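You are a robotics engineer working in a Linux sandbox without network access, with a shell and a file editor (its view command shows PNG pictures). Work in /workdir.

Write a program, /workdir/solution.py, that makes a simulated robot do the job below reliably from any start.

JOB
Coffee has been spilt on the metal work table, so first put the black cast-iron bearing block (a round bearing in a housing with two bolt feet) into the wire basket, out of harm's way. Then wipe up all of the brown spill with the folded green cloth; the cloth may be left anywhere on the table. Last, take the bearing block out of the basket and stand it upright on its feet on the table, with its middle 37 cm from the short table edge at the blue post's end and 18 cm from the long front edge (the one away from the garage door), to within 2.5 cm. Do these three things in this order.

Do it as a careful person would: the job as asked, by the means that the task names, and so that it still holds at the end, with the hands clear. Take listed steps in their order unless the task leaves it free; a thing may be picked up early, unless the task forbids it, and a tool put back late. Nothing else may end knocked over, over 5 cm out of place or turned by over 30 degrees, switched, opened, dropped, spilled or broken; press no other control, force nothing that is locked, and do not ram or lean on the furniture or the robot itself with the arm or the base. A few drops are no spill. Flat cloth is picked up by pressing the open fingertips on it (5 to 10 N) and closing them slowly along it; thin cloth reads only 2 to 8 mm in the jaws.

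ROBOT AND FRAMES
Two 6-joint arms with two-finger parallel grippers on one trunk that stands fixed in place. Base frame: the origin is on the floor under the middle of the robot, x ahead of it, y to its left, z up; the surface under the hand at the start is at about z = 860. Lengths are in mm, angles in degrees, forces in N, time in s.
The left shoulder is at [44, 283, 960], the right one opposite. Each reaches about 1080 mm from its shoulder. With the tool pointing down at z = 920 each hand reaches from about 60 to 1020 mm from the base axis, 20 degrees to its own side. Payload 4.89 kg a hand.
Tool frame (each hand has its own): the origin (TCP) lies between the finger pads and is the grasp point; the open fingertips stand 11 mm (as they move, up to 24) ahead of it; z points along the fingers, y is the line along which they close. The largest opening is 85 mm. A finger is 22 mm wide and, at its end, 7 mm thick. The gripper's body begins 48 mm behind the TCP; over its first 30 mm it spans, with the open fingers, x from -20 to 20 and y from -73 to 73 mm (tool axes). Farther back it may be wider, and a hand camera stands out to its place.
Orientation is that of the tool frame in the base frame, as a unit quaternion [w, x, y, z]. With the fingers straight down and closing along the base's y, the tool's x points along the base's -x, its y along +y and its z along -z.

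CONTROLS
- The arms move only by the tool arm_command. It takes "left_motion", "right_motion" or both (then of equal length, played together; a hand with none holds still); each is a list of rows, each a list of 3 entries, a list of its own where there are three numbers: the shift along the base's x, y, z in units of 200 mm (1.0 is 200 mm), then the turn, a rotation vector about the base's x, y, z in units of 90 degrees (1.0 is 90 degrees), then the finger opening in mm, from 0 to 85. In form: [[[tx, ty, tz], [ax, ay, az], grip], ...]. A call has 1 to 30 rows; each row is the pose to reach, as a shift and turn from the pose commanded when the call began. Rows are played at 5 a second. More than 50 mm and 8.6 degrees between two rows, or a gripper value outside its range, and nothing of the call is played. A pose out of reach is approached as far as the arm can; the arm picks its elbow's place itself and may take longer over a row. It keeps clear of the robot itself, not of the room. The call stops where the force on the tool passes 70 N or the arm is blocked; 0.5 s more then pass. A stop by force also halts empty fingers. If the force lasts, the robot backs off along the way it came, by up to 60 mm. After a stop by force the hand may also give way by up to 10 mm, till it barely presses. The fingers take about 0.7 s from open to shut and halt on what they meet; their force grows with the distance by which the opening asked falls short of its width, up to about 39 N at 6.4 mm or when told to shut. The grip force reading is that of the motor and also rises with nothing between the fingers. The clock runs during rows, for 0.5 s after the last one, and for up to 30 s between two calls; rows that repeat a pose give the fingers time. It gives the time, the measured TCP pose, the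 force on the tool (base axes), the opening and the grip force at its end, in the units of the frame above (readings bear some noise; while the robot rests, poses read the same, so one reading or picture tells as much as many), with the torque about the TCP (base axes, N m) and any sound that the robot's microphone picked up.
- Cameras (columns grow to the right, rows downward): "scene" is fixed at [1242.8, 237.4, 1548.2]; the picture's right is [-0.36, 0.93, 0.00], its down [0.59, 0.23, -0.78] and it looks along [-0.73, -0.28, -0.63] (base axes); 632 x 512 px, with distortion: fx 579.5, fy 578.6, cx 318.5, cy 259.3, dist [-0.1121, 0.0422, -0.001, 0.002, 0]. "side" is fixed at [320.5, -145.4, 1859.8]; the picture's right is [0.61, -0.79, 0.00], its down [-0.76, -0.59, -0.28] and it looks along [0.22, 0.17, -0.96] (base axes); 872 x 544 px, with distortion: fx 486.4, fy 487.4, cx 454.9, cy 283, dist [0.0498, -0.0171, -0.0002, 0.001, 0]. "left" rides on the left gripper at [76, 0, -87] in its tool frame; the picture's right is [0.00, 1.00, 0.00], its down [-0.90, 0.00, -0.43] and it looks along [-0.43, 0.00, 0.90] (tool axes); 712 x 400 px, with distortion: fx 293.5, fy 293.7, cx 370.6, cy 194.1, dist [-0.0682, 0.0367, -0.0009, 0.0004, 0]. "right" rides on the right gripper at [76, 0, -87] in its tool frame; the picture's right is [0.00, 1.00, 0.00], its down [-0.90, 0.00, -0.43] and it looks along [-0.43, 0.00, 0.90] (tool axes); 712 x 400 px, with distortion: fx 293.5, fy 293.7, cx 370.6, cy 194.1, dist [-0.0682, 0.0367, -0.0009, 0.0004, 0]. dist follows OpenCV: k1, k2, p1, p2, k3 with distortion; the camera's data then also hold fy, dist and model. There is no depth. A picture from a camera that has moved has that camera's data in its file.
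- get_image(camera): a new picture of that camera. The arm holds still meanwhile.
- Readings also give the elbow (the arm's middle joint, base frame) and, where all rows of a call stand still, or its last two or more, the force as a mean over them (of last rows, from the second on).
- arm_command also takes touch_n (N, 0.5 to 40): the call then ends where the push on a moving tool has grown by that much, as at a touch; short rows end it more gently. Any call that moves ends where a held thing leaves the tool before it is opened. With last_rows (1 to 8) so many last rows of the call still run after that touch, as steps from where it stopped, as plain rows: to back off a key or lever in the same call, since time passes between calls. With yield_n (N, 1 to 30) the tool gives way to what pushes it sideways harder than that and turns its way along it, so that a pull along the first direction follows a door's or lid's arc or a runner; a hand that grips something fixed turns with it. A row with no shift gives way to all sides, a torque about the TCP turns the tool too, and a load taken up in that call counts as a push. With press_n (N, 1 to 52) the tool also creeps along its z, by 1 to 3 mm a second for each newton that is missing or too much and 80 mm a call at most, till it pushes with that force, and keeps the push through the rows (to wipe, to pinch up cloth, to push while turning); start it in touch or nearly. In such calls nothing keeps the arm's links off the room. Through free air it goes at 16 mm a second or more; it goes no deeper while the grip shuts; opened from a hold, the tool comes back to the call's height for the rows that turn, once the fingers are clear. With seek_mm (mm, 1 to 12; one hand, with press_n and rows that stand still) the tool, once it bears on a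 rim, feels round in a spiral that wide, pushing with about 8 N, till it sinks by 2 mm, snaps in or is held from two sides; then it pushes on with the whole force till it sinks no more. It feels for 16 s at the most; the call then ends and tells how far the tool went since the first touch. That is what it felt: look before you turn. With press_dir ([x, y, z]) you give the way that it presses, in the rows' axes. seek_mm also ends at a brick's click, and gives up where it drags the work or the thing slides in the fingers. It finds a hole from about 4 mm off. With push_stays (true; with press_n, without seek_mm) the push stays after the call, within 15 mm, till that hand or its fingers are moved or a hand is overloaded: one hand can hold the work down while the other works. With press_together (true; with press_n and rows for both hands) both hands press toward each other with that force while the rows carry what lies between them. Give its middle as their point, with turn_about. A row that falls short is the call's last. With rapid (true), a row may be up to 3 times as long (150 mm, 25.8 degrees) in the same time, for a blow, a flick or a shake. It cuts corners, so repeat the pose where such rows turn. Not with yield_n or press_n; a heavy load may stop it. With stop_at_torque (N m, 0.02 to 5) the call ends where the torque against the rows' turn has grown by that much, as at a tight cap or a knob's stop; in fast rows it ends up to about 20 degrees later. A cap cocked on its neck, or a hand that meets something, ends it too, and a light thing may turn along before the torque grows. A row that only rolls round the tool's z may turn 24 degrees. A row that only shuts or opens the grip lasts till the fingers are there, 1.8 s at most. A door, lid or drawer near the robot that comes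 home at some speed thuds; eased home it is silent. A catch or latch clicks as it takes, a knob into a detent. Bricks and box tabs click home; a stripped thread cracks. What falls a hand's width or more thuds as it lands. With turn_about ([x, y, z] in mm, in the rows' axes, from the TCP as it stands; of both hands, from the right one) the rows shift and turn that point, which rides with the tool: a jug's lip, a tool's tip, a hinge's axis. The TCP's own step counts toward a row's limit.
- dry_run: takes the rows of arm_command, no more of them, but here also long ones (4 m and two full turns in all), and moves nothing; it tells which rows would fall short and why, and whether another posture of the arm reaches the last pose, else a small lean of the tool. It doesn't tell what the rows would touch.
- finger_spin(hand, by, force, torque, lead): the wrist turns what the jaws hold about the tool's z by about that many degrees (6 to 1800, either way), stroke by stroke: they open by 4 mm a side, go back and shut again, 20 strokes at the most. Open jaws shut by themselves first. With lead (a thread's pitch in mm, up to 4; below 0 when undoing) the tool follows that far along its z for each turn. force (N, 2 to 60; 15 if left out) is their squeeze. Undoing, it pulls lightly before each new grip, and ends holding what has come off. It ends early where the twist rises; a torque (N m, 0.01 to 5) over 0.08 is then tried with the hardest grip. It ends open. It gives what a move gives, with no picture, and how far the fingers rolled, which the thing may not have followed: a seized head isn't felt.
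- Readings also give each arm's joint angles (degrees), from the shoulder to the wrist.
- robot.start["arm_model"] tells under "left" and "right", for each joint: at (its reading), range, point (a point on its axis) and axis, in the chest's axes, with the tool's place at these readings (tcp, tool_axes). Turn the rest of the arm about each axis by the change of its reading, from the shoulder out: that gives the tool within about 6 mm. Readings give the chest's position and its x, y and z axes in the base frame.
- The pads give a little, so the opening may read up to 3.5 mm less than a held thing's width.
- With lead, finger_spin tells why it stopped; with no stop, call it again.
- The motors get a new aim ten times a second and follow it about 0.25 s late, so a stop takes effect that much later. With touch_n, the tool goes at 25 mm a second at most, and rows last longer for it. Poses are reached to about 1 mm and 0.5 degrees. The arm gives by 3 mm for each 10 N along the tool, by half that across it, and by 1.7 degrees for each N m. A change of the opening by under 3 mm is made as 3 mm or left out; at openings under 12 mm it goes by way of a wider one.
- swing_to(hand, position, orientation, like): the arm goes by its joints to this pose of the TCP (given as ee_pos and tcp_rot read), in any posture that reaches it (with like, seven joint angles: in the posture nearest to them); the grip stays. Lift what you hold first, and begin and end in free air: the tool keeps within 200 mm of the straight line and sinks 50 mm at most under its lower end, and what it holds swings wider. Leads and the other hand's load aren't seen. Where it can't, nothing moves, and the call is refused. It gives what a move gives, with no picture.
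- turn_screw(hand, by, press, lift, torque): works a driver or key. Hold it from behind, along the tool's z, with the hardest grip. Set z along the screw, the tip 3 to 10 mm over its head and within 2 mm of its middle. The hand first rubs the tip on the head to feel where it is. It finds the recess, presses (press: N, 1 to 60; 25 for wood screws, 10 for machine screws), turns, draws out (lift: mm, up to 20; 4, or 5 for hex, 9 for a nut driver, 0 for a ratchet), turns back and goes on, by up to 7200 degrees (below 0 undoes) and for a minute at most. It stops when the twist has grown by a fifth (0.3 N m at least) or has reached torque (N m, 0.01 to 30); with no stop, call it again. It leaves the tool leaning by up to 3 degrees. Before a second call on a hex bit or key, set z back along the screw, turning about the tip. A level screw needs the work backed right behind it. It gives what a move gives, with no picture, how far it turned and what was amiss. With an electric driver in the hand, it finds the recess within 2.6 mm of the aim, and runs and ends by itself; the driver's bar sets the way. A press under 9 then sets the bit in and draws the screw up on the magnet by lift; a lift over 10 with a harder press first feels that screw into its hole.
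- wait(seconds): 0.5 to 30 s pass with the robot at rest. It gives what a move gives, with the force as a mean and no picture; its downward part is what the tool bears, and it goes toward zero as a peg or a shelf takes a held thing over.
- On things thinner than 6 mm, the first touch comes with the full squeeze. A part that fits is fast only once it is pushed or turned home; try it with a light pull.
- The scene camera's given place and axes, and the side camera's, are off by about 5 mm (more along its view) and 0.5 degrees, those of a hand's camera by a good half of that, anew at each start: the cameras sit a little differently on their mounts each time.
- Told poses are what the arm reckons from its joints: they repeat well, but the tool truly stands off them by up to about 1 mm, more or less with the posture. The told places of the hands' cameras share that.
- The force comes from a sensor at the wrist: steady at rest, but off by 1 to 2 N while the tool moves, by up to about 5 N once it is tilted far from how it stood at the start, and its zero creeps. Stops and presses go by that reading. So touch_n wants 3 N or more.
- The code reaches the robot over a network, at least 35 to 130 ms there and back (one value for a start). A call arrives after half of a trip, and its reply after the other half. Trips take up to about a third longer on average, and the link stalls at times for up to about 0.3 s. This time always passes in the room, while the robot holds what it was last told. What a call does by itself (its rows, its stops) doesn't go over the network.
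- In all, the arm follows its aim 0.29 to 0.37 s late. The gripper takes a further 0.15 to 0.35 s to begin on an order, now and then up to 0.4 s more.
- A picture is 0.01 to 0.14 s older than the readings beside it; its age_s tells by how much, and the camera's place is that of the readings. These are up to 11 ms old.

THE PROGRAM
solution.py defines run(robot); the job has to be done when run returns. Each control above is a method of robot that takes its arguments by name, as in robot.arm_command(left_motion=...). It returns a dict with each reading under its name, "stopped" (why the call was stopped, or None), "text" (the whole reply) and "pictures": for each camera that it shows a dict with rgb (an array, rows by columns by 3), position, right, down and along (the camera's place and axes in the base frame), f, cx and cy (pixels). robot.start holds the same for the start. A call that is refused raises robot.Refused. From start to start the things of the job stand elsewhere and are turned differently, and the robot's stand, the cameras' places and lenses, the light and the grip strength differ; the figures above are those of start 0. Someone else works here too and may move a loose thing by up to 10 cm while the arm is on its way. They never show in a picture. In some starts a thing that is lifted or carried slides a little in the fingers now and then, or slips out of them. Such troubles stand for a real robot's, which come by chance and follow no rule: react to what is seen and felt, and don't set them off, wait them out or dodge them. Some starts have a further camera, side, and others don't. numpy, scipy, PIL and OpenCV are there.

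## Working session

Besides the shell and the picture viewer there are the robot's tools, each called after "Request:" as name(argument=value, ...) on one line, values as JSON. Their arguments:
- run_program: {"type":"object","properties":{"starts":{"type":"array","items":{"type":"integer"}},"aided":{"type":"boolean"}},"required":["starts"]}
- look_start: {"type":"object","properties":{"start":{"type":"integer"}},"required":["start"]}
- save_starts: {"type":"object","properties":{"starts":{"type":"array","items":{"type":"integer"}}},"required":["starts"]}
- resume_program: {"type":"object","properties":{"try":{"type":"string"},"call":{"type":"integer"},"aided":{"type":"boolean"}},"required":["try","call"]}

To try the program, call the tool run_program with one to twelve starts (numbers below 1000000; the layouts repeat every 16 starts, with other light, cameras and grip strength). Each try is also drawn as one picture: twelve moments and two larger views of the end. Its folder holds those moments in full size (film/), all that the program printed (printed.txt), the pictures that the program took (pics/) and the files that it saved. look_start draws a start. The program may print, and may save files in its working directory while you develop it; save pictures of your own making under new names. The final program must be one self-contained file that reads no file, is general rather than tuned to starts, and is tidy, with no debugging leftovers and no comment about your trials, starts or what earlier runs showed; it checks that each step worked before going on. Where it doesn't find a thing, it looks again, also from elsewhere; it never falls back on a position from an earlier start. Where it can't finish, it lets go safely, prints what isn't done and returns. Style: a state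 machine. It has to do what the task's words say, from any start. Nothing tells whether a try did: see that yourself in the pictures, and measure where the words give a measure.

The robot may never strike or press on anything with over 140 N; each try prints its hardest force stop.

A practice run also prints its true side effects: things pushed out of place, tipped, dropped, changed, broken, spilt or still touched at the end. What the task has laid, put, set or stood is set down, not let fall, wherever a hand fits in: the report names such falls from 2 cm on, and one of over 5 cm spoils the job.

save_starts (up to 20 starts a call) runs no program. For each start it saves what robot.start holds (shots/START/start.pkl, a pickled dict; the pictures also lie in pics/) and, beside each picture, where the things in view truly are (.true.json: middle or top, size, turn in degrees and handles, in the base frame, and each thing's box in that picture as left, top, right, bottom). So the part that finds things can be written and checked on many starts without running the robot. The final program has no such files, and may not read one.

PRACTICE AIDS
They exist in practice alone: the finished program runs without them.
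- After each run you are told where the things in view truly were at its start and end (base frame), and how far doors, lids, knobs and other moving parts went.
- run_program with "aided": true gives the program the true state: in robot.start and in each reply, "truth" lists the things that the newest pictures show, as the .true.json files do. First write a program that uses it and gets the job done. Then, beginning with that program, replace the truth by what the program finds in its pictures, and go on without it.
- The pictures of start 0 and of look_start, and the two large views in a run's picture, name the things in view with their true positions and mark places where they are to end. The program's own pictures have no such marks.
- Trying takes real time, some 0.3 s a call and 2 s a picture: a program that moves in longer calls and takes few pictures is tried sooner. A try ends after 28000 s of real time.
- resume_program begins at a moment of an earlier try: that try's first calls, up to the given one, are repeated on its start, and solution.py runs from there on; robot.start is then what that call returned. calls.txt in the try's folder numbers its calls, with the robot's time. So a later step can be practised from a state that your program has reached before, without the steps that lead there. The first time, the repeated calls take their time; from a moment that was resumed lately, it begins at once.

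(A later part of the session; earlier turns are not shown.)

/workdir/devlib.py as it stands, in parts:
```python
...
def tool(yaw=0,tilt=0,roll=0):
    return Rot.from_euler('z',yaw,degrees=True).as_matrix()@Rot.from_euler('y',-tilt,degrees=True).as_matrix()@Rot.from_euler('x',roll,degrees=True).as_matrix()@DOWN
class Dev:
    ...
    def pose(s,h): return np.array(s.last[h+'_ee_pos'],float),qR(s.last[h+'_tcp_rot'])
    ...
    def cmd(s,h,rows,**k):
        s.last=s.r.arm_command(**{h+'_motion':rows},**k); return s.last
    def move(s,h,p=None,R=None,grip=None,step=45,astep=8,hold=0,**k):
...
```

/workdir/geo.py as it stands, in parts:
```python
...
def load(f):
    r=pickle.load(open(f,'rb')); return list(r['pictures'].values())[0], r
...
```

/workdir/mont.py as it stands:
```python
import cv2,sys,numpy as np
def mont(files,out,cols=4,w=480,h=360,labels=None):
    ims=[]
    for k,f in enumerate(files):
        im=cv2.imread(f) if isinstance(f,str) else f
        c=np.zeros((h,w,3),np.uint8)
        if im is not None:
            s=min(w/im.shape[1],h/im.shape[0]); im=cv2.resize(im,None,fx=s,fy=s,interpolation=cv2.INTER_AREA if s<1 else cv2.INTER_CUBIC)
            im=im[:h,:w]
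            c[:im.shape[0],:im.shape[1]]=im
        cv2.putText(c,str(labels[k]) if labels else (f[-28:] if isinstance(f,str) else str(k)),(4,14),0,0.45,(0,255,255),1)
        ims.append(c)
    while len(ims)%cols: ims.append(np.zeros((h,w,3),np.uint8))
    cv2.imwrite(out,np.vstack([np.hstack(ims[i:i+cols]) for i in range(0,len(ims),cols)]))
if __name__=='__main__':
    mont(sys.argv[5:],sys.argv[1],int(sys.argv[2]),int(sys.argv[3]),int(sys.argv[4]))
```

Request:
run_program(starts=[5,15], aided=true)

```text
start 5: the program ran to its end; ended at 62 s after 42 calls; force stops 0; side effects: pillow block tipped; folded cloth was laid on the spill, not wiped over it; picture: runs/005_start5/film.png
truly, at the start (base frame, mm): black pillow block bearing middle [804.0, 53.0, 893.0], turned -90.0 degrees; wire parts basket top [520.0, -210.0, 874.0], turned 0.0 degrees; folded cleaning cloth middle [463.0, 286.0, 870.0], turned -179.0 degrees; table front strip top [525.0, -370.0, 860.0], turned -90.0 degrees; wire parts basket middle [520.0, -210.0, 960.0], turned 0.0 degrees; dark v-belt sheave middle [804.0, 202.0, 872.0], turned -90.0 degrees; split coupling cover middle [810.0, 326.0, 892.0], turned -90.0 degrees; bearing inner ring middle [802.0, 53.0, 892.0], turned to 0.0 degrees (shut 0.0, open 360.0); polished stepped shaft middle [872.0, 177.0, 873.0], turned -90.0 degrees
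truly, at the end (base frame, mm): black pillow block bearing middle [756.0, 46.0, 874.0], turned -91.0 degrees; wire parts basket top [520.0, -210.0, 874.0], turned 0.0 degrees; folded cleaning cloth middle [463.0, 286.0, 870.0], turned -179.0 degrees; table front strip top [525.0, -370.0, 860.0], turned -90.0 degrees; bearing inner ring middle [755.0, 46.0, 876.0], turned to 2.4 degrees (shut 0.0, open 360.0); dark v-belt sheave middle [804.0, 202.0, 872.0], turned -90.0 degrees; polished stepped shaft middle [872.0, 177.0, 873.0], turned -90.0 degrees; wire parts basket middle [520.0, -210.0, 960.0], turned 0.0 degrees; long puller jaw middle [928.0, 185.0, 868.0], turned to -0.0 degrees (shut -4.0, open 45.0); split coupling cover middle [810.0, 326.0, 892.0], turned -90.0 degrees; short puller jaw middle [949.0, 153.0, 868.0], turned to -0.0 degrees (shut -4.0, open 45.0); corroded stub shaft middle [965.0, -11.0, 874.0], turned -90.0 degrees; two-jaw gear puller middle [966.0, 183.0, 871.0], turned -146.0 degrees; brass terminal plate middle [969.0, -120.0, 894.0], turned -90.0 degrees; puller forcing screw middle [1007.0, 211.0, 868.0], turned to 1440.0 degrees (shut 0.0, open 6912.0); flanged bronze bush middle [1012.0, -134.0, 896.0], turned -82.0 degrees
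truly, parts that move: bearing inner ring turns from 0 (shut) to 360 (open) degrees: 0 at the start, -0.4 to 2.4 on the way, 2.4 at the end; long puller jaw turns from -4 (shut) to 45 (open) degrees: -0 at the start, -0 to -0 on the way, -0 at the end; short puller jaw turns from -4 (shut) to 45 (open) degrees: -0 at the start, -0 to -0 on the way, -0 at the end; puller forcing screw turns from 0 (shut) to 6912 (open) degrees: 1440 at the start, 1440 to 1440 on the way, 1440 at the end
== C 35 36 0 [804.0, 53.0, 893.0] -90.0 0 [860.0, 926.0] rel [ 103.8  -97.  -207.2] w 85.2 0.1 F [0.6, 0.1, 0.7] 
grip [804.0, 53.0, 893.0] -90.0 0 [860.0, 926.0] rel [  0.1 -20.9 -28. ] w 22.0 24.3 F [0.2, -0.3, 2.0] 
lift [803.0, 52.0, 918.0] -91.0 1 [885.0, 952.0] rel [ -1.1 -21.1 -28. ] w 21.6 24.3 F [-0.1, -0.7, -5.4] 
shake [750.0, 47.0, 893.0] -90.0 0 [860.0, 926.0] rel [-34.1 -30.1 -53.2] w 0.0 18.4 F [-0.4, -0.4, 0.8] stopped in row 13 (left hand): the held thing left the tool; the comma
down [750.0, 47.0, 893.0] -90.0 0 [860.0, 926.0] rel [-54.2 -26.4 -23.2] w 0.0 18.4 F [-0.7, -0.9, 0.8] 
== A 30 13 0 [750.0, 47.0, 893.0] -90.0 0 [860.0, 926.0] rel [ -53.3  -67.  -145.4] w 55.6 0.1 F [-0.5, -0.7, 0.4] 
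grip [750.0, 47.0, 893.0] -90.0 0 [860.0, 926.0] rel [  5.8  -0.3 -10.5] w 66.8 24.5 F [-0.5, 0.8, 1.8] 
lift [749.0, 48.0, 905.0] -90.0 7 [870.0, 941.0] rel [  5.8   0.6 -23. ] w 60.5 23.4 F [-0.1, 1.1, -5.4] 
shake [697.0, 47.0, 893.0] -89.0 0 [860.0, 926.0] rel [-26.5 -15.6 -34.9] w 0.0 15.4 F [0.1, 1.7, 1.6] stopped in row 6 (left hand): the held thing left the tool; the comman
down [697.0, 47.0, 893.0] -89.0 0 [860.0, 926.0] rel [-46.3   0.2  -4.9] w 0.0 20.0 F [-0.7, 1.1, 1.9] 
== A 30 16 0 [697.0, 47.0, 893.0] -89.0 0 [860.0, 926.0] rel [ -11.4    0.2 -131.2] w 85.2 0.0 F [0.1, 1.1, 1.0] 
grip [698.0, 47.0, 893.0] -89.0 0 [860.0, 926.0] rel [  9.3   0.4 -12.7] w 65.3 25.1 F [-0.4, 1.0, 2.1] 
lift [752.0, 47.0, 876.0] -90.0 92 [859.0, 894.0] rel [ 61.6   0.4 -56.6] w 26.4 0.1 F [-0.1, 0.6, 1.3] stopped in row 8 (left hand): the held thing left the tool; the comman
shake [756.0, 46.0, 874.0] -91.0 97 [854.0, 894.0] rel [ 66.   -0.8 -58.5] w 0.0 20.1 F [-0.5, 0.7, 1.1] 
down [756.0, 46.0, 874.0] -91.0 97 [854.0, 894.0] rel [ 67.1  -1.3 -26.7] w 0.0 20.2 F [-0.4, 1.0, 2.0] 
== A 10 14 0 [756.0, 46.0, 874.0] -91.0 97 [854.0, 894.0] rel [ 102.2   -0.3 -152.2] w 85.2 0.2 F [-0.3, 1.0, 1.2]

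start 15: the program ran to its end; ended at 68 s after 42 calls; force stops 0; side effects: pillow block tipped; folded cloth was laid on the spill, not wiped over it; picture: runs/005_start15/film.png
truly, at the start (base frame, mm): black pillow block bearing middle [813.0, 77.0, 893.0], turned -90.0 degrees; wire parts basket top [515.0, -198.0, 874.0], turned -25.0 degrees; folded cleaning cloth middle [596.0, 319.0, 870.0], turned 115.0 degrees; table front strip top [525.0, -370.0, 860.0], turned -90.0 degrees; wire parts basket middle [515.0, -198.0, 960.0], turned -25.0 degrees; split coupling cover middle [810.0, 326.0, 892.0], turned -90.0 degrees; dark v-belt sheave middle [805.0, 202.0, 872.0], turned -90.0 degrees; polished stepped shaft middle [872.0, 176.0, 873.0], turned -90.0 degrees; bearing inner ring middle [811.0, 77.0, 892.0], turned to 0.0 degrees (shut 0.0, open 360.0); long puller jaw middle [928.0, 185.0, 868.0], turned to -0.0 degrees (shut -4.0, open 45.0); two-jaw gear puller middle [966.0, 183.0, 871.0], turned -146.0 degrees; short puller jaw middle [949.0, 153.0, 868.0], turned to -0.0 degrees (shut -4.0, open 45.0); puller forcing screw middle [1007.0, 211.0, 868.0], turned to 1440.0 degrees (shut 0.0, open 6912.0)
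truly, at the end (base frame, mm): black pillow block bearing middle [849.0, 71.0, 887.0], turned -94.0 degrees; wire parts basket top [515.0, -198.0, 874.0], turned -25.0 degrees; folded cleaning cloth middle [596.0, 319.0, 870.0], turned 115.0 degrees; table front strip top [525.0, -370.0, 860.0], turned -90.0 degrees; bearing inner ring middle [848.0, 71.0, 888.0], turned to -5.1 degrees (shut 0.0, open 360.0); dark v-belt sheave middle [805.0, 202.0, 872.0], turned -90.0 degrees; polished stepped shaft middle [877.0, 177.0, 873.0], turned -89.0 degrees; long puller jaw middle [928.0, 185.0, 868.0], turned to -0.0 degrees (shut -4.0, open 45.0); short puller jaw middle [949.0, 153.0, 868.0], turned to -0.0 degrees (shut -4.0, open 45.0); puller screw point middle [953.0, 174.0, 868.0], slid to 5.0 (shut 0.0, open 24.0); corroded stub shaft middle [965.0, -11.0, 874.0], turned -90.0 degrees; two-jaw gear puller middle [966.0, 183.0, 871.0], turned -146.0 degrees; split coupling cover middle [810.0, 326.0, 892.0], turned -90.0 degrees; brass terminal plate middle [969.0, -121.0, 894.0], turned -90.0 degrees; puller forcing screw middle [1007.0, 211.0, 868.0], turned to 1440.0 degrees (shut 0.0, open 6912.0); flanged bronze bush middle [1012.0, -134.0, 896.0], turned -82.0 degrees
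truly, parts that move: bearing inner ring turns from 0 (shut) to 360 (open) degrees: 0 at the start, -5.1 to 0 on the way, -5.1 at the end; long puller jaw turns from -4 (shut) to 45 (open) degrees: -0 at the start, -0 to -0 on the way, -0 at the end; short puller jaw turns from -4 (shut) to 45 (open) degrees: -0 at the start, -0 to -0 on the way, -0 at the end; puller forcing screw turns from 0 (shut) to 6912 (open) degrees: 1440 at the start, 1440 to 1440 on the way, 1440 at the end; puller screw point slides from 0 (shut) to 24 (open) mm: 5 at the start, 5 to 5 on the way, 5 at the end
== C 35 36 0 [813.0, 77.0, 893.0] -90.0 0 [860.0, 926.0] rel [ 113.   -72.8 -206.5] w 85.0 0.1 F [-0.2, -0.2, 0.2] 
grip [812.0, 77.0, 893.0] -90.0 0 [860.0, 926.0] rel [ -1.  -20.3 -28.7] w 21.8 40.0 F [-1.3, -0.4, -0.2] 
lift [812.0, 78.0, 918.0] -91.0 2 [884.0, 951.0] rel [ -1.3 -20.3 -28.3] w 21.4 40.0 F [-2.3, 0.0, -8.0] 
shake [811.0, 77.0, 917.0] -92.0 2 [884.0, 951.0] rel [ -1.7 -20.9 -29.4] w 21.4 39.8 F [-1.4, 0.1, -8.3] 
down [812.0, 77.0, 894.0] -91.0 2 [860.0, 927.0] rel [ -1.6 -20.8 -28.5] w 21.4 39.4 F [-2.3, -0.9, -4.2] stopped in row 8 (left hand): the force on the tool changed by as much
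== A 30 13 0 [812.0, 77.0, 893.0] -91.0 0 [860.0, 926.0] rel [  -0.6  -60.1 -145.2] w 55.4 0.0 F [-1.8, -0.2, -1.8] 
grip [812.0, 77.0, 893.0] -91.0 0 [860.0, 926.0] rel [  7.   -0.1 -11.6] w 65.9 38.4 F [-0.1, 0.4, 1.6] 
lift [813.0, 77.0, 906.0] -91.0 1 [871.0, 940.0] rel [  6.7   0.  -20.5] w 60.8 38.5 F [-0.6, -0.6, -6.9] 
shake [813.0, 77.0, 906.0] -91.0 2 [871.0, 940.0] rel [  6.6  -0.4 -20.7] w 60.8 38.3 F [-0.4, 0.0, -6.4] 
down [813.0, 76.0, 893.0] -91.0 0 [860.0, 927.0] rel [  7.5  -0.7 -21.2] w 60.8 38.1 F [-0.3, 1.2, -4.3] stopped in row 7 (left hand): the force on the tool changed by as much
== A 30 16 0 [813.0, 76.0, 893.0] -91.0 0 [860.0, 926.0] rel [  42.2   -2.1 -130.6] w 85.0 0.1 F [-0.4, -0.1, -0.8] 
grip [814.0, 75.0, 893.0] -93.0 0 [860.0, 926.0] rel [  9.1  -1.1 -16.5] w 62.8 32.1 F [-2.7, 2.7, 5.9] 
lift [849.0, 73.0, 887.0] -98.0 68 [860.0, 915.0] rel [ 42.8  -2.6 -45.7] w 0.0 32.3 F [0.2, 0.4, 0.0] stopped in row 7 (left hand): the held thing left the tool; the comman
shake [849.0, 73.0, 887.0] -98.0 68 [860.0, 915.0] rel [ 43.3  -2.5 -45.7] w 0.0 32.6 F [-0.5, 1.0, -1.1] 
down [849.0, 73.0, 887.0] -98.0 68 [860.0, 915.0] rel [ 44.1  -3.  -20.8] w 0.0 32.6 F [-0.6, -0.4, 0.3] stopped in row 8 (left hand): the force on the tool changed by as much
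== A 10 14 0 [849.0, 71.0, 887.0] -94.0 69 [860.0, 914.0] rel [  79.3   -4.8 -139.5] w 85.0 0.2 F [-0.7, 0.2, -0.4]
```

```bash
cd /workdir
cat > x3.py <<'E'
def run(robot):
    d=Dev(robot); h='left'
    def blk(tag,c='scene'):
        r=robot.get_image(camera=c); d.n+=1; pickle.dump(r,open(f'p{d.n:02d}_{c}_{tag}.pkl','wb'))
        for t in r['truth']:
            if t['name']=='black pillow block bearing':
                p,_=d.pose(h); l=d.last
                print(tag,t['centre'],t['yaw'],t['tilt'],t['foot_top_z'],'rel',np.round(t['centre']-p,1),'w',l[h+'_gripper_width'],l[h+'_grip_force'],'F',l[h+'_contact_force'],(l['stopped'] or '')[:50]); return t
    d.move('right',[400,-400,1200])
    d.move(h,[700,150,1100])
    for tilt,back,lat in [(45,14,25),(35,36,0),(40,28,14),(45,14,25),(35,36,0),(15,14,25)]:
        t=blk('== %s %s %s'%(tilt,back,lat))
        if t['tilt']>10: break
        yaw=t['yaw']+90
        R=tool(yaw-90,tilt); z=R[:,2]
        G=np.array([t['centre'][0],t['centre'][1],892])-back*z-lat*R[:,0]
        g=55
        d.move(h,G-70*z+[0,0,30],R,grip=g)
        d.move(h,G,R,step=20)
        d.move(h,None,None,grip=0,hold=5); blk('grip',h)
        d.move(h,G+[0,0,12],R,step=4,hold=2); blk('lift',h)
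        d.last=robot.wait(seconds=8); blk('wait',h)
        if d.last[h+'_gripper_width']>10:
            d.cmd(h,[[[-40*(1-np.cos(a))/200,0,0],[0,0,0],0] for a in np.linspace(0,4*np.pi,30)]); blk('gentle',h)
        if d.last[h+'_gripper_width']>10:
            rows=[[[x/200,y/200,0],[0,0,0],0] for x,y in [(-30,0),(-60,0),(-30,0),(0,0),(-20,20),(-20,-10),(0,0)]*3]
            d.cmd(h,rows); blk('shake',h)
        if d.last[h+'_gripper_width']>10:
            d.move(h,G-[0,0,5],R,step=4,touch_n=8)
        d.move(h,None,None,grip=g,hold=4)
        d.move(h,d.pose(h)[0]-70*z+[0,0,60],R,step=20)
E
cat devlib.py x3.py > solution.py
```

```text
(no output)
```

Request:
run_program(starts=[5], aided=true)

```text
start 5: the program ran to its end; ended at 210 s after 98 calls; force stops 0; side effects: folded cloth was laid on the spill, not wiped over it; picture: runs/006_start5/film.png
truly, at the start (base frame, mm): black pillow block bearing middle [804.0, 53.0, 893.0], turned -90.0 degrees; wire parts basket top [520.0, -210.0, 874.0], turned 0.0 degrees; folded cleaning cloth middle [463.0, 286.0, 870.0], turned -179.0 degrees; table front strip top [525.0, -370.0, 860.0], turned -90.0 degrees; wire parts basket middle [520.0, -210.0, 960.0], turned 0.0 degrees; dark v-belt sheave middle [804.0, 202.0, 872.0], turned -90.0 degrees; split coupling cover middle [810.0, 326.0, 892.0], turned -90.0 degrees; bearing inner ring middle [802.0, 53.0, 892.0], turned to 0.0 degrees (shut 0.0, open 360.0); polished stepped shaft middle [872.0, 177.0, 873.0], turned -90.0 degrees
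truly, at the end (base frame, mm): black pillow block bearing middle [803.0, 41.0, 893.0], turned -91.0 degrees; wire parts basket top [520.0, -210.0, 874.0], turned 0.0 degrees; folded cleaning cloth middle [463.0, 286.0, 870.0], turned -179.0 degrees; table front strip top [525.0, -370.0, 860.0], turned -90.0 degrees; bearing inner ring middle [801.0, 41.0, 892.0], turned to -4.3 degrees (shut 0.0, open 360.0); polished stepped shaft middle [872.0, 177.0, 873.0], turned -90.0 degrees; dark v-belt sheave middle [804.0, 202.0, 872.0], turned -90.0 degrees; corroded stub shaft middle [965.0, -11.0, 874.0], turned -90.0 degrees; short puller jaw middle [949.0, 153.0, 868.0], turned to -0.0 degrees (shut -4.0, open 45.0); long puller jaw middle [928.0, 185.0, 868.0], turned to -0.0 degrees (shut -4.0, open 45.0); brass terminal plate middle [969.0, -121.0, 894.0], turned -90.0 degrees; two-jaw gear puller middle [966.0, 183.0, 871.0], turned -146.0 degrees; flanged bronze bush middle [1012.0, -135.0, 896.0], turned -82.0 degrees; puller forcing screw middle [1007.0, 211.0, 868.0], turned to 1440.0 degrees (shut 0.0, open 6912.0); hitch pin clip middle [1061.0, -71.0, 886.0], turned -90.0 degrees; bright flanged hub middle [1082.0, 52.0, 886.0], turned -90.0 degrees
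truly, parts that move: bearing inner ring turns from 0 (shut) to 360 (open) degrees: 0 at the start, -8.4 to 0.1 on the way, -4.3 at the end; long puller jaw turns from -4 (shut) to 45 (open) degrees: -0 at the start, -0 to -0 on the way, -0 at the end; short puller jaw turns from -4 (shut) to 45 (open) degrees: -0 at the start, -0 to -0 on the way, -0 at the end; puller forcing screw turns from 0 (shut) to 6912 (open) degrees: 1440 at the start, 1440 to 1440 on the way, 1440 at the end
] -91.0 0 [860.0, 927.0] rel [  4.5  -7.6 -28.7] w 31.2 24.8 F [-0.3, 0.0, 1.2] 
lift [804.0, 41.0, 893.0] -91.0 0 [860.0, 926.0] rel [  0.6 -16.5 -42.8] w 20.8 24.8 F [2.0, -0.3, 3.2] stopped in row 6 (left hand): the held thing left 
wait [804.0, 41.0, 893.0] -91.0 0 [860.0, 926.0] rel [  0.5 -16.5 -42.8] w 20.8 25.2 F [0.4, -0.7, 1.0] 
gentle [804.0, 42.0, 895.0] -90.0 0 [862.0, 928.0] rel [  0.3 -15.8 -40.7] w 20.8 24.2 F [0.4, -1.0, 1.2] 
shake [803.0, 42.0, 895.0] -91.0 0 [862.0, 929.0] rel [  0.1 -15.5 -41.1] w 20.8 24.3 F [-0.6, -1.0, 1.0] 
== 45 14 25 [803.0, 41.0, 893.0] -91.0 0 [860.0, 926.0] rel [  -1.3  -61.3 -151.8] w 54.9 0.0 F [-0.5, -1.0, 1.0] 
grip [803.0, 41.0, 893.0] -91.0 0 [860.0, 926.0] rel [  0.1   8.  -26.7] w 22.0 25.3 F [-0.4, -1.3, 1.6] 
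lift [803.0, 41.0, 905.0] -90.0 2 [870.0, 940.0] rel [  0.2   7.7 -26.8] w 21.6 24.7 F [-0.5, -1.5, -5.4] 
wait [803.0, 41.0, 905.0] -90.0 2 [869.0, 940.0] rel [  0.2   7.7 -26.7] w 21.6 24.8 F [-0.2, -1.3, -5.4] 
gentle [804.0, 39.0, 894.0] -91.0 1 [860.0, 928.0] rel [  0.5   5.6 -37. ] w 20.8 24.8 F [-0.6, -1.6, -0.4] 
shake [803.0, 38.0, 894.0] -91.0 1 [860.0, 928.0] rel [  0.3   5.2 -37.8] w 20.8 24.5 F [-0.4, -1.3, 0.5] 
== 35 36 0 [803.0, 39.0, 893.0] -91.0 0 [860.0, 926.0] rel [  -1.2  -44.1 -146. ] w 54.9 0.1 F [-0.3, -1.4, 0.9] 
grip [803.0, 39.0, 893.0] -91.0 0 [860.0, 926.0] rel [ -0.6 -20.4 -28.2] w 22.0 24.8 F [0.3, -0.4, 1.5] 
lift [803.0, 39.0, 905.0] -91.0 1 [871.0, 938.0] rel [ -0.9 -20.4 -28. ] w 21.6 25.1 F [0.0, -0.7, -5.4] 
wait [803.0, 39.0, 905.0] -91.0 1 [871.0, 938.0] rel [ -0.8 -20.4 -28. ] w 21.6 24.6 F [0.2, -1.0, -5.4] 
gentle [803.0, 40.0, 894.0] -91.0 0 [860.0, 927.0] rel [ -0.4 -19.6 -39.5] w 20.8 24.6 F [-0.6, -1.0, -5.8] 
shake [803.0, 40.0, 894.0] -91.0 0 [861.0, 927.0] rel [ -0.5 -19.4 -39.5] w 20.8 24.6 F [0.1, -0.9, -5.0] 
== 15 14 25 [803.0, 40.0, 893.0] -91.0 0 [860.0, 926.0] rel [  -0.8  -59.3 -157.1] w 54.9 0.1 F [0.4, -0.9, 1.2] 
grip [803.0, 40.0, 893.0] -91.0 0 [860.0, 926.0] rel [  0.1  20.9 -18.1] w 22.0 24.5 F [0.8, -0.7, 0.5] 
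lift [803.0, 41.0, 905.0] -90.0 4 [868.0, 942.0] rel [ -0.1  21.4 -18.8] w 21.6 24.8 F [0.8, -0.6, -5.7] 
wait [803.0, 41.0, 904.0] -90.0 4 [867.0, 942.0] rel [ -0.1  21.3 -19.7] w 21.6 24.4 F [0.4, -0.4, -6.1] 
gentle [802.0, 41.0, 904.0] -90.0 5 [865.0, 942.0] rel [ -0.5  21.8 -19.6] w 21.6 24.6 F [0.1, -0.7, -6.1] 
shake [803.0, 41.0, 903.0] -90.0 9 [860.0, 946.0] rel [  0.2  21.5 -22.1] w 20.8 24.3 F [-0.2, -1.1, -2.9]
```

```bash
cd /workdir; head -22 runs/006_start5/printed.txt; python3 - <<'E'
import pickle,glob,cv2,numpy as np
from mont import mont
fs=sorted(glob.glob('runs/006_start5/p*.pkl'))
fs=[fs[i] for i in (1,4,7,10,13,14)]
ims=[(255*(list(pickle.load(open(f,'rb'))['pictures'].values())[0]['rgb'][100:400,160:580,::-1]/255.)**.55).astype(np.uint8) for f in fs]
mont(ims,'v/a.png',3,560,400,[f.split('/')[-1] for f in fs])
E
```

```text
== 45 14 25 [804.0, 53.0, 893.0] -90.0 0 [860.0, 926.0] rel [ 103.8  -97.  -207.2] w 85.2 0.1 F [0.6, 0.1, 0.7] 
grip [804.0, 53.0, 893.0] -90.0 0 [860.0, 926.0] rel [ -0.3   7.5 -26.4] w 22.0 24.3 F [-0.7, -1.4, 1.2] 
lift [803.0, 52.0, 904.0] -89.0 3 [867.0, 941.0] rel [ -1.2   7.4 -27.6] w 21.6 24.3 F [-0.5, -0.8, -5.1] 
wait [803.0, 52.0, 904.0] -89.0 4 [867.0, 941.0] rel [ -1.2   7.3 -27.5] w 21.6 24.9 F [-0.6, -0.8, -5.1] 
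gentle [804.0, 51.0, 896.0] -90.0 3 [860.0, 932.0] rel [ -0.2   6.3 -35.6] w 20.8 24.9 F [-0.8, -1.5, -4.3] 
shake [804.0, 50.0, 894.0] -90.0 1 [860.0, 928.0] rel [ -0.3   4.6 -38.1] w 20.8 24.7 F [-1.1, -1.4, -3.7] 
== 35 36 0 [804.0, 49.0, 893.0] -90.0 0 [860.0, 926.0] rel [-1.00e-01 -4.51e+01 -1.48e+02] w 54.9 0.1 F [-0.4, -0.9, 0.8] 
grip [803.0, 50.0, 893.0] -90.0 0 [860.0, 926.0] rel [ -0.7 -19.5 -28.6] w 22.0 24.9 F [1.3, -0.1, 1.4] 
lift [804.0, 50.0, 905.0] -90.0 1 [871.0, 938.0] rel [ -0.5 -19.3 -28.2] w 21.6 25.2 F [-0.2, -1.0, -5.4] 
wait [804.0, 50.0, 905.0] -90.0 1 [871.0, 938.0] rel [ -0.5 -19.3 -28.2] w 21.6 24.9 F [-0.7, -0.8, -5.7] 
gentle [804.0, 50.0, 905.0] -90.0 1 [871.0, 938.0] rel [ -0.1 -19.5 -28.2] w 21.6 25.1 F [-0.5, -1.0, -5.1] 
shake [803.0, 49.0, 905.0] -91.0 1 [871.0, 939.0] rel [ -0.9 -19.8 -28.5] w 21.6 24.6 F [-0.2, -1.4, -4.7] 
== 40 28 14 [803.0, 50.0, 893.0] -91.0 0 [860.0, 926.0] rel [  -1.   -60.1 -146.5] w 55.6 0.0 F [-0.5, -0.9, 1.0] 
grip [808.0, 50.0, 893.0] -91.0 0 [860.0, 927.0] rel [  4.5  -7.6 -28.7] w 31.2 24.8 F [-0.3, 0.0, 1.2] 
lift [804.0, 41.0, 893.0] -91.0 0 [860.0, 926.0] rel [  0.6 -16.5 -42.8] w 20.8 24.8 F [2.0, -0.3, 3.2] stopped in row 6 (left hand): the held thing left 
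wait [804.0, 41.0, 893.0] -91.0 0 [860.0, 926.0] rel [  0.5 -16.5 -42.8] w 20.8 25.2 F [0.4, -0.7, 1.0] 
gentle [804.0, 42.0, 895.0] -90.0 0 [862.0, 928.0] rel [  0.3 -15.8 -40.7] w 20.8 24.2 F [0.4, -1.0, 1.2] 
shake [803.0, 42.0, 895.0] -91.0 0 [862.0, 929.0] rel [  0.1 -15.5 -41.1] w 20.8 24.3 F [-0.6, -1.0, 1.0] 
== 45 14 25 [803.0, 41.0, 893.0] -91.0 0 [860.0, 926.0] rel [  -1.3  -61.3 -151.8] w 54.9 0.0 F [-0.5, -1.0, 1.0] 
grip [803.0, 41.0, 893.0] -91.0 0 [860.0, 926.0] rel [  0.1   8.  -26.7] w 22.0 25.3 F [-0.4, -1.3, 1.6] 
lift [803.0, 41.0, 905.0] -90.0 2 [870.0, 940.0] rel [  0.2   7.7 -26.8] w 21.6 24.7 F [-0.5, -1.5, -5.4] 
wait [803.0, 41.0, 905.0] -90.0 2 [869.0, 940.0] rel [  0.2   7.7 -26.7] w 21.6 24.8 F [-0.2, -1.3, -5.4] 
```

View /workdir/v/a.png

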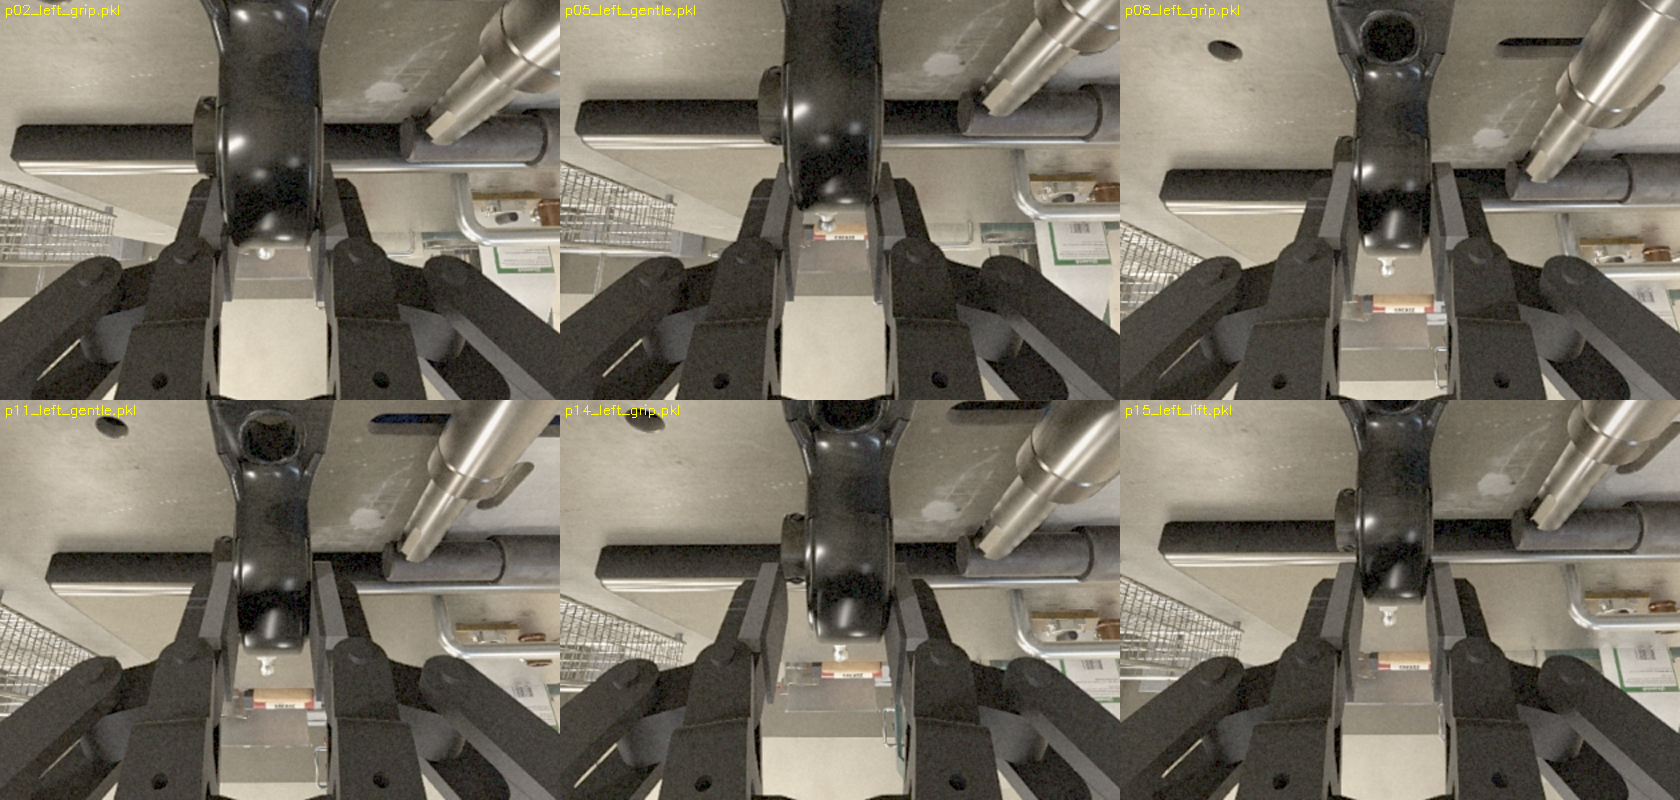

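```bash
cd /workdir; cat > x3.py <<'E'
def run(robot):
    d=Dev(robot); h='left'
    def blk(tag,c='scene'):
        r=robot.get_image(camera=c); d.n+=1; pickle.dump(r,open(f'p{d.n:02d}_{c}_{tag}.pkl','wb'))
        for t in r['truth']:
            if t['name']=='black pillow block bearing':
                p,_=d.pose(h); l=d.last
                print(tag,[int(v) for v in t['centre']],t['yaw'],t['tilt'],t['foot_top_z'][0],'rel',np.round(t['centre']-p,1),'w',l[h+'_gripper_width'],l[h+'_grip_force'],'Fz',l[h+'_contact_force'][2],(l['stopped'] or '')[:50]); return t
    d.move('right',[400,-400,1200])
    d.move(h,[700,150,1100])
    for tilt,back,lat in [(40,8,0),(40,15,0),(40,3,3)]:
        t=blk('== %s %s %s'%(tilt,back,lat))
        if t['tilt']>10: break
        yaw=t['yaw']+90
        R=tool(yaw-90,tilt); z=R[:,2]
        G=np.array([t['centre'][0]-4.5,t['centre'][1],892])-back*z-lat*R[:,0]
        g=48
        d.move(h,G-70*z+[0,0,30],R,grip=g)
        d.move(h,G-40*z,R,step=20)
        d.move(h,G,R,step=20)
        d.move(h,None,None,grip=0,hold=5); blk('grip',h)
        d.move(h,G+[0,0,35],R,step=8,hold=2); blk('lift',h)
        for k in range(5):
          if d.last[h+'_gripper_width']>10:
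            d.cmd(h,[[[-50*(1-np.cos(a))/200,0,0],[0,0,0],0] for a in np.linspace(0,2*np.pi,15)]); blk('gentle',h)
        if d.last[h+'_gripper_width']>10:
            d.move(h,G-[0,0,5],R,step=4,touch_n=8)
        d.move(h,None,None,grip=g,hold=4)
        d.move(h,d.pose(h)[0]-70*z+[0,0,60],R,step=20)
E
cat devlib.py x3.py > solution.py
```

```text
(no output)
```

Request:
run_program(starts=[5,0], aided=true)

```text
start 5: the program ran to its end; ended at 107 s after 65 calls; force stops 0; side effects: folded cloth was laid on the spill, not wiped over it; picture: runs/007_start5/film.png
truly, at the start (base frame, mm): black pillow block bearing middle [804.0, 53.0, 893.0], turned -90.0 degrees; wire parts basket top [520.0, -210.0, 874.0], turned 0.0 degrees; folded cleaning cloth middle [463.0, 286.0, 870.0], turned -179.0 degrees; table front strip top [525.0, -370.0, 860.0], turned -90.0 degrees; wire parts basket middle [520.0, -210.0, 960.0], turned 0.0 degrees; dark v-belt sheave middle [804.0, 202.0, 872.0], turned -90.0 degrees; split coupling cover middle [810.0, 326.0, 892.0], turned -90.0 degrees; bearing inner ring middle [802.0, 53.0, 892.0], turned to 0.0 degrees (shut 0.0, open 360.0); polished stepped shaft middle [872.0, 177.0, 873.0], turned -90.0 degrees
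truly, at the end (base frame, mm): black pillow block bearing middle [796.0, 56.0, 893.0], turned -90.0 degrees; wire parts basket top [520.0, -210.0, 874.0], turned 0.0 degrees; folded cleaning cloth middle [463.0, 286.0, 870.0], turned -179.0 degrees; table front strip top [525.0, -370.0, 860.0], turned -90.0 degrees; bearing inner ring middle [794.0, 56.0, 892.0], turned to -9.3 degrees (shut 0.0, open 360.0); polished stepped shaft middle [872.0, 177.0, 873.0], turned -90.0 degrees; dark v-belt sheave middle [804.0, 202.0, 872.0], turned -90.0 degrees; long puller jaw middle [928.0, 185.0, 868.0], turned to -0.0 degrees (shut -4.0, open 45.0); short puller jaw middle [949.0, 153.0, 868.0], turned to -0.0 degrees (shut -4.0, open 45.0); two-jaw gear puller middle [966.0, 183.0, 871.0], turned -146.0 degrees; corroded stub shaft middle [965.0, -11.0, 874.0], turned -90.0 degrees; split coupling cover middle [810.0, 326.0, 892.0], turned -90.0 degrees; puller forcing screw middle [1007.0, 211.0, 868.0], turned to 1440.0 degrees (shut 0.0, open 6912.0); brass terminal plate middle [969.0, -120.0, 894.0], turned -90.0 degrees; toothed timing pulley middle [1078.0, 137.0, 873.0], turned -90.0 degrees; bright flanged hub middle [1082.0, 52.0, 886.0], turned -90.0 degrees
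truly, parts that move: bearing inner ring turns from 0 (shut) to 360 (open) degrees: 0 at the start, -9.4 to 0.1 on the way, -9.3 at the end; long puller jaw turns from -4 (shut) to 45 (open) degrees: -0 at the start, -0 to -0 on the way, -0 at the end; short puller jaw turns from -4 (shut) to 45 (open) degrees: -0 at the start, -0 to -0 on the way, -0 at the end; puller forcing screw turns from 0 (shut) to 6912 (open) degrees: 1440 at the start, 1440 to 1440 on the way, 1440 at the end
== 40 8 0 [804, 53, 893] -90.0 0 860.0 rel [ 103.8  -97.  -207.2] w 85.2 0.1 Fz 0.7 
grip [804, 53, 893] -90.0 0 860.0 rel [ 4.4 -5.7 -5.2] w 31.2 24.9 Fz 1.4 
lift [804, 53, 927] -90.0 0 894.0 rel [ 4.4 -5.6 -5.3] w 31.2 24.6 Fz -5.2 
gentle [804, 52, 928] -90.0 0 894.0 rel [ 4.3 -6.2 -4.8] w 31.2 24.5 Fz -5.0 
gentle [804, 53, 925] -90.0 2 889.0 rel [ 4.7 -5.4 -7.3] w 31.2 25.1 Fz -4.8 
gentle [804, 53, 924] -90.0 2 889.0 rel [ 4.5 -5.1 -7.9] w 31.2 24.9 Fz -4.8 
gentle [804, 53, 925] -90.0 2 890.0 rel [ 4.3 -5.  -7.6] w 31.2 24.7 Fz -4.7 
gentle [804, 53, 925] -90.0 1 890.0 rel [ 4.4 -4.9 -7.5] w 31.2 24.7 Fz -4.8 
== 40 15 0 [804, 53, 893] -90.0 0 860.0 rel [   4.8  -50.1 -121.2] w 48.0 0.1 Fz 0.8 
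grip [804, 53, 893] -90.0 0 860.0 rel [  3.9  -9.3 -10.3] w 31.2 24.7 Fz 1.3 
lift [799, 53, 893] -90.0 0 860.0 rel [  0.   -9.4 -44.5] w 20.8 24.5 Fz 0.9 
gentle [799, 54, 894] -90.0 0 861.0 rel [ -0.1  -8.8 -44.6] w 20.8 24.6 Fz 0.5 
gentle [800, 54, 894] -90.0 0 861.0 rel [  0.4  -8.7 -44.5] w 20.8 24.6 Fz 0.5 
gentle [799, 54, 894] -90.0 0 861.0 rel [ -0.1  -8.9 -44.1] w 20.8 25.1 Fz 0.6 
gentle [800, 54, 894] -90.0 0 861.0 rel [  0.5  -8.4 -44.7] w 20.8 24.4 Fz 0.6 
gentle [800, 54, 894] -90.0 0 861.0 rel [  0.7  -8.9 -44.1] w 20.8 24.5 Fz 0.9 
== 40 3 3 [800, 53, 893] -90.0 0 860.0 rel [   0.7  -54.2 -156.3] w 48.0 0.0 Fz 0.9 
grip [800, 53, 893] -90.0 0 860.0 rel [ 4.1  0.1 -3.8] w 31.2 24.4 Fz 1.8 
lift [796, 55, 894] -90.0 0 860.0 rel [  0.6   3.4 -35.7] w 20.8 24.6 Fz -4.3 
gentle [796, 55, 895] -90.0 0 861.0 rel [ -0.1   2.5 -36. ] w 20.8 25.2 Fz -5.1 
gentle [796, 55, 895] -90.0 0 862.0 rel [  0.1   2.7 -35.9] w 20.8 24.6 Fz -5.2 
gentle [795, 55, 895] -90.0 0 862.0 rel [ -0.2   2.7 -35.9] w 20.8 24.6 Fz -5.1 
gentle [796, 56, 895] -90.0 0 862.0 rel [ -0.1   3.3 -36.4] w 20.8 25.1 Fz -4.7 
gentle [796, 55, 895] -90.0 0 862.0 rel [  0.3   2.6 -36.3] w 20.8 23.7 Fz -5.1

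start 0: the program ran to its end; ended at 116 s after 65 calls; force stops 0; side effects: folded cloth was laid on the spill, not wiped over it; picture: runs/007_start0/film.png
truly, at the start (base frame, mm): black pillow block bearing middle [873.0, 13.0, 893.0], turned -90.0 degrees; wire parts basket top [549.0, -279.0, 874.0], turned -167.0 degrees; folded cleaning cloth middle [631.0, 254.0, 870.0], turned 94.0 degrees; table front strip top [575.0, -420.0, 860.0], turned -90.0 degrees; wire parts basket middle [549.0, -279.0, 960.0], turned -167.0 degrees; split coupling cover middle [860.0, 276.0, 892.0], turned -90.0 degrees; dark v-belt sheave middle [855.0, 152.0, 872.0], turned -90.0 degrees
truly, at the end (base frame, mm): black pillow block bearing middle [794.0, 27.0, 893.0], turned -90.0 degrees; wire parts basket top [549.0, -279.0, 874.0], turned -167.0 degrees; folded cleaning cloth middle [631.0, 254.0, 870.0], turned 94.0 degrees; table front strip top [575.0, -420.0, 860.0], turned -90.0 degrees; bearing inner ring middle [792.0, 27.0, 892.0], turned to -11.0 degrees (shut 0.0, open 360.0); dark v-belt sheave middle [855.0, 152.0, 872.0], turned -90.0 degrees; polished stepped shaft middle [922.0, 126.0, 873.0], turned -90.0 degrees; long puller jaw middle [978.0, 135.0, 868.0], turned to -0.0 degrees (shut -4.0, open 45.0); split coupling cover middle [860.0, 276.0, 892.0], turned -90.0 degrees; short puller jaw middle [999.0, 103.0, 868.0], turned to -0.0 degrees (shut -4.0, open 45.0); two-jaw gear puller middle [1016.0, 133.0, 871.0], turned -146.0 degrees; corroded stub shaft middle [1015.0, -61.0, 874.0], turned -90.0 degrees; puller forcing screw middle [1057.0, 161.0, 868.0], turned to 1440.0 degrees (shut 0.0, open 6912.0);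 wire parts basket middle [549.0, -279.0, 960.0], turned -167.0 degrees; brass terminal plate middle [1019.0, -171.0, 894.0], turned -90.0 degrees; toothed timing pulley middle [1128.0, 87.0, 873.0], turned -90.0 degrees
truly, parts that move: bearing inner ring turns from 0 (shut) to 360 (open) degrees: 0 at the start, -11 to 1.9 on the way, -11 at the end; long puller jaw turns from -4 (shut) to 45 (open) degrees: -0 at the start, -0 to -0 on the way, -0 at the end; short puller jaw turns from -4 (shut) to 45 (open) degrees: -0 at the start, -0 to -0 on the way, -0 at the end; puller forcing screw turns from 0 (shut) to 6912 (open) degrees: 1440 at the start, 1440 to 1440 on the way, 1440 at the end
== 40 8 0 [873, 13, 893] -90.0 0 860.0 rel [ 173.3 -137.  -207. ] w 85.1 0.1 Fz 0.0 
grip [873, 13, 893] -90.0 0 860.0 rel [ 3.9 -5.2 -5.6] w 31.2 38.7 Fz 1.1 
lift [872, 13, 927] -90.0 0 894.0 rel [ 3.6 -5.2 -5.4] w 31.2 38.7 Fz -5.9 
gentle [872, 13, 927] -90.0 0 893.0 rel [ 3.9 -4.9 -5.2] w 31.2 38.7 Fz -5.4 
gentle [779, 24, 893] -90.0 0 860.0 rel [ -0.5   6.6 -38.9] w 20.7 38.9 Fz 0.8 stopped in row 11 (left hand): the held thing left
gentle [778, 24, 895] -90.0 0 862.0 rel [  0.    6.3 -37.5] w 20.7 38.6 Fz 0.3 
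gentle [778, 25, 896] -90.0 0 862.0 rel [ -0.3   7.4 -37.2] w 20.7 38.9 Fz 0.4 
gentle [778, 25, 896] -90.0 0 862.0 rel [ -0.2   7.2 -37. ] w 20.7 38.9 Fz 0.5 
== 40 15 0 [794, 25, 893] -90.0 0 860.0 rel [   0.7  -38.  -147. ] w 48.8 0.0 Fz 0.3 
grip [793, 25, 893] -90.0 0 860.0 rel [  3.8  -9.1 -10.2] w 31.2 38.5 Fz 1.0 
lift [794, 26, 928] -90.0 0 895.0 rel [  4.1  -8.6 -10.1] w 31.2 38.6 Fz -6.1 
gentle [794, 25, 928] -90.0 0 895.0 rel [ 4.2 -9.3 -9.9] w 31.2 39.1 Fz -5.3 
gentle [794, 25, 928] -90.0 0 895.0 rel [ 4.  -9.3 -9.9] w 31.2 39.1 Fz -5.5 
gentle [794, 26, 928] -90.0 0 894.0 rel [ 4.2 -8.7 -9.9] w 31.2 39.2 Fz -5.3 
gentle [794, 26, 928] -90.0 0 894.0 rel [ 3.8 -8.9 -9.8] w 31.2 38.5 Fz -5.3 
gentle [794, 26, 928] -90.0 0 895.0 rel [  4.   -8.8 -10.2] w 31.2 38.9 Fz -5.7 
== 40 3 3 [794, 26, 893] -90.0 0 860.0 rel [   4.7  -53.3 -123.3] w 48.1 0.1 Fz 0.3 
grip [794, 26, 893] -90.0 0 860.0 rel [ 4.3  0.8 -2.5] w 31.2 38.3 Fz 1.2 
lift [793, 27, 929] -90.0 0 896.0 rel [ 3.8  1.  -2.5] w 31.2 38.7 Fz -5.4 
gentle [793, 27, 929] -90.0 0 896.0 rel [ 3.7  0.7 -2.5] w 31.2 38.4 Fz -5.4 
gentle [794, 26, 929] -90.0 0 896.0 rel [ 4.7  0.3 -2.5] w 31.2 39.2 Fz -4.9 
gentle [794, 28, 923] -90.0 4 886.0 rel [ 4.5  2.2 -8.5] w 31.2 38.7 Fz -5.3 
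gentle [794, 28, 923] -90.0 4 886.0 rel [ 4.5  1.9 -8.3] w 31.2 39.2 Fz -5.3 
gentle [794, 28, 924] -90.0 4 886.0 rel [ 4.5  1.8 -7.9] w 31.2 39.2 Fz -5.3
```

```bash
cd /workdir
cat > x4.py <<'E'
def run(robot):
    d=Dev(robot); h='left'
    def blk(tag,c='scene'):
        r=robot.get_image(camera=c); d.n+=1; pickle.dump(r,open(f'p{d.n:02d}_{c}_{tag}.pkl','wb'))
        for t in r['truth']:
            if t['name']=='folded cleaning cloth':
                p,_=d.pose(h); l=d.last
                print(tag,[int(v) for v in t['centre']],t['size'],t['yaw'],t['tilt'],t['foot_top_z'],'tcp',p,'w',l[h+'_gripper_width'],l[h+'_grip_force'],'F',l[h+'_contact_force'],(l['stopped'] or '')[:70]); return t
    d.move('right',[400,-400,1200])
    C=blk('0')['centre']; R=tool(0,0)
    d.move(h,[C[0],C[1],1050],R); C=blk('0',h)['centre']
    d.move(h,[C[0],C[1],910],R); C=blk('0',h)['centre']
    d.move(h,[C[0],C[1],910],R)
    d.move(h,[C[0],C[1],870],R,step=4,touch_n=5); blk('touch',h)
    rows=[[[0,0,0],[0,0,0],g] for g in list(np.linspace(85,0,24))+[0,0,0]]
    d.cmd(h,rows,press_n=8); d.grip[h]=0; blk('pinch',h); blk('pinch')
    p,_=d.pose(h)
    d.move(h,p+[0,0,30],R,step=5,hold=2); blk('lift'); blk('lift',h)
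    d.move(h,p-[0,0,5],R,step=4,touch_n=5); blk('down')
    for k in range(3):
        d.cmd(h,[[[0,-5*i/200,0],[0,0,0],0] for i in range(1,13)],press_n=10); blk('drag')
    for k in range(3):
        d.cmd(h,[[[0,5*i/200,0],[0,0,0],0] for i in range(1,13)],press_n=10); blk('back')
    p,_=d.pose(h)
    d.move(h,None,None,grip=60,hold=3)
    d.move(h,p+[-50,-100,180],R,step=20); blk('end',h)
E
cat devlib.py x4.py > solution.py
```

```text
(no output)
```

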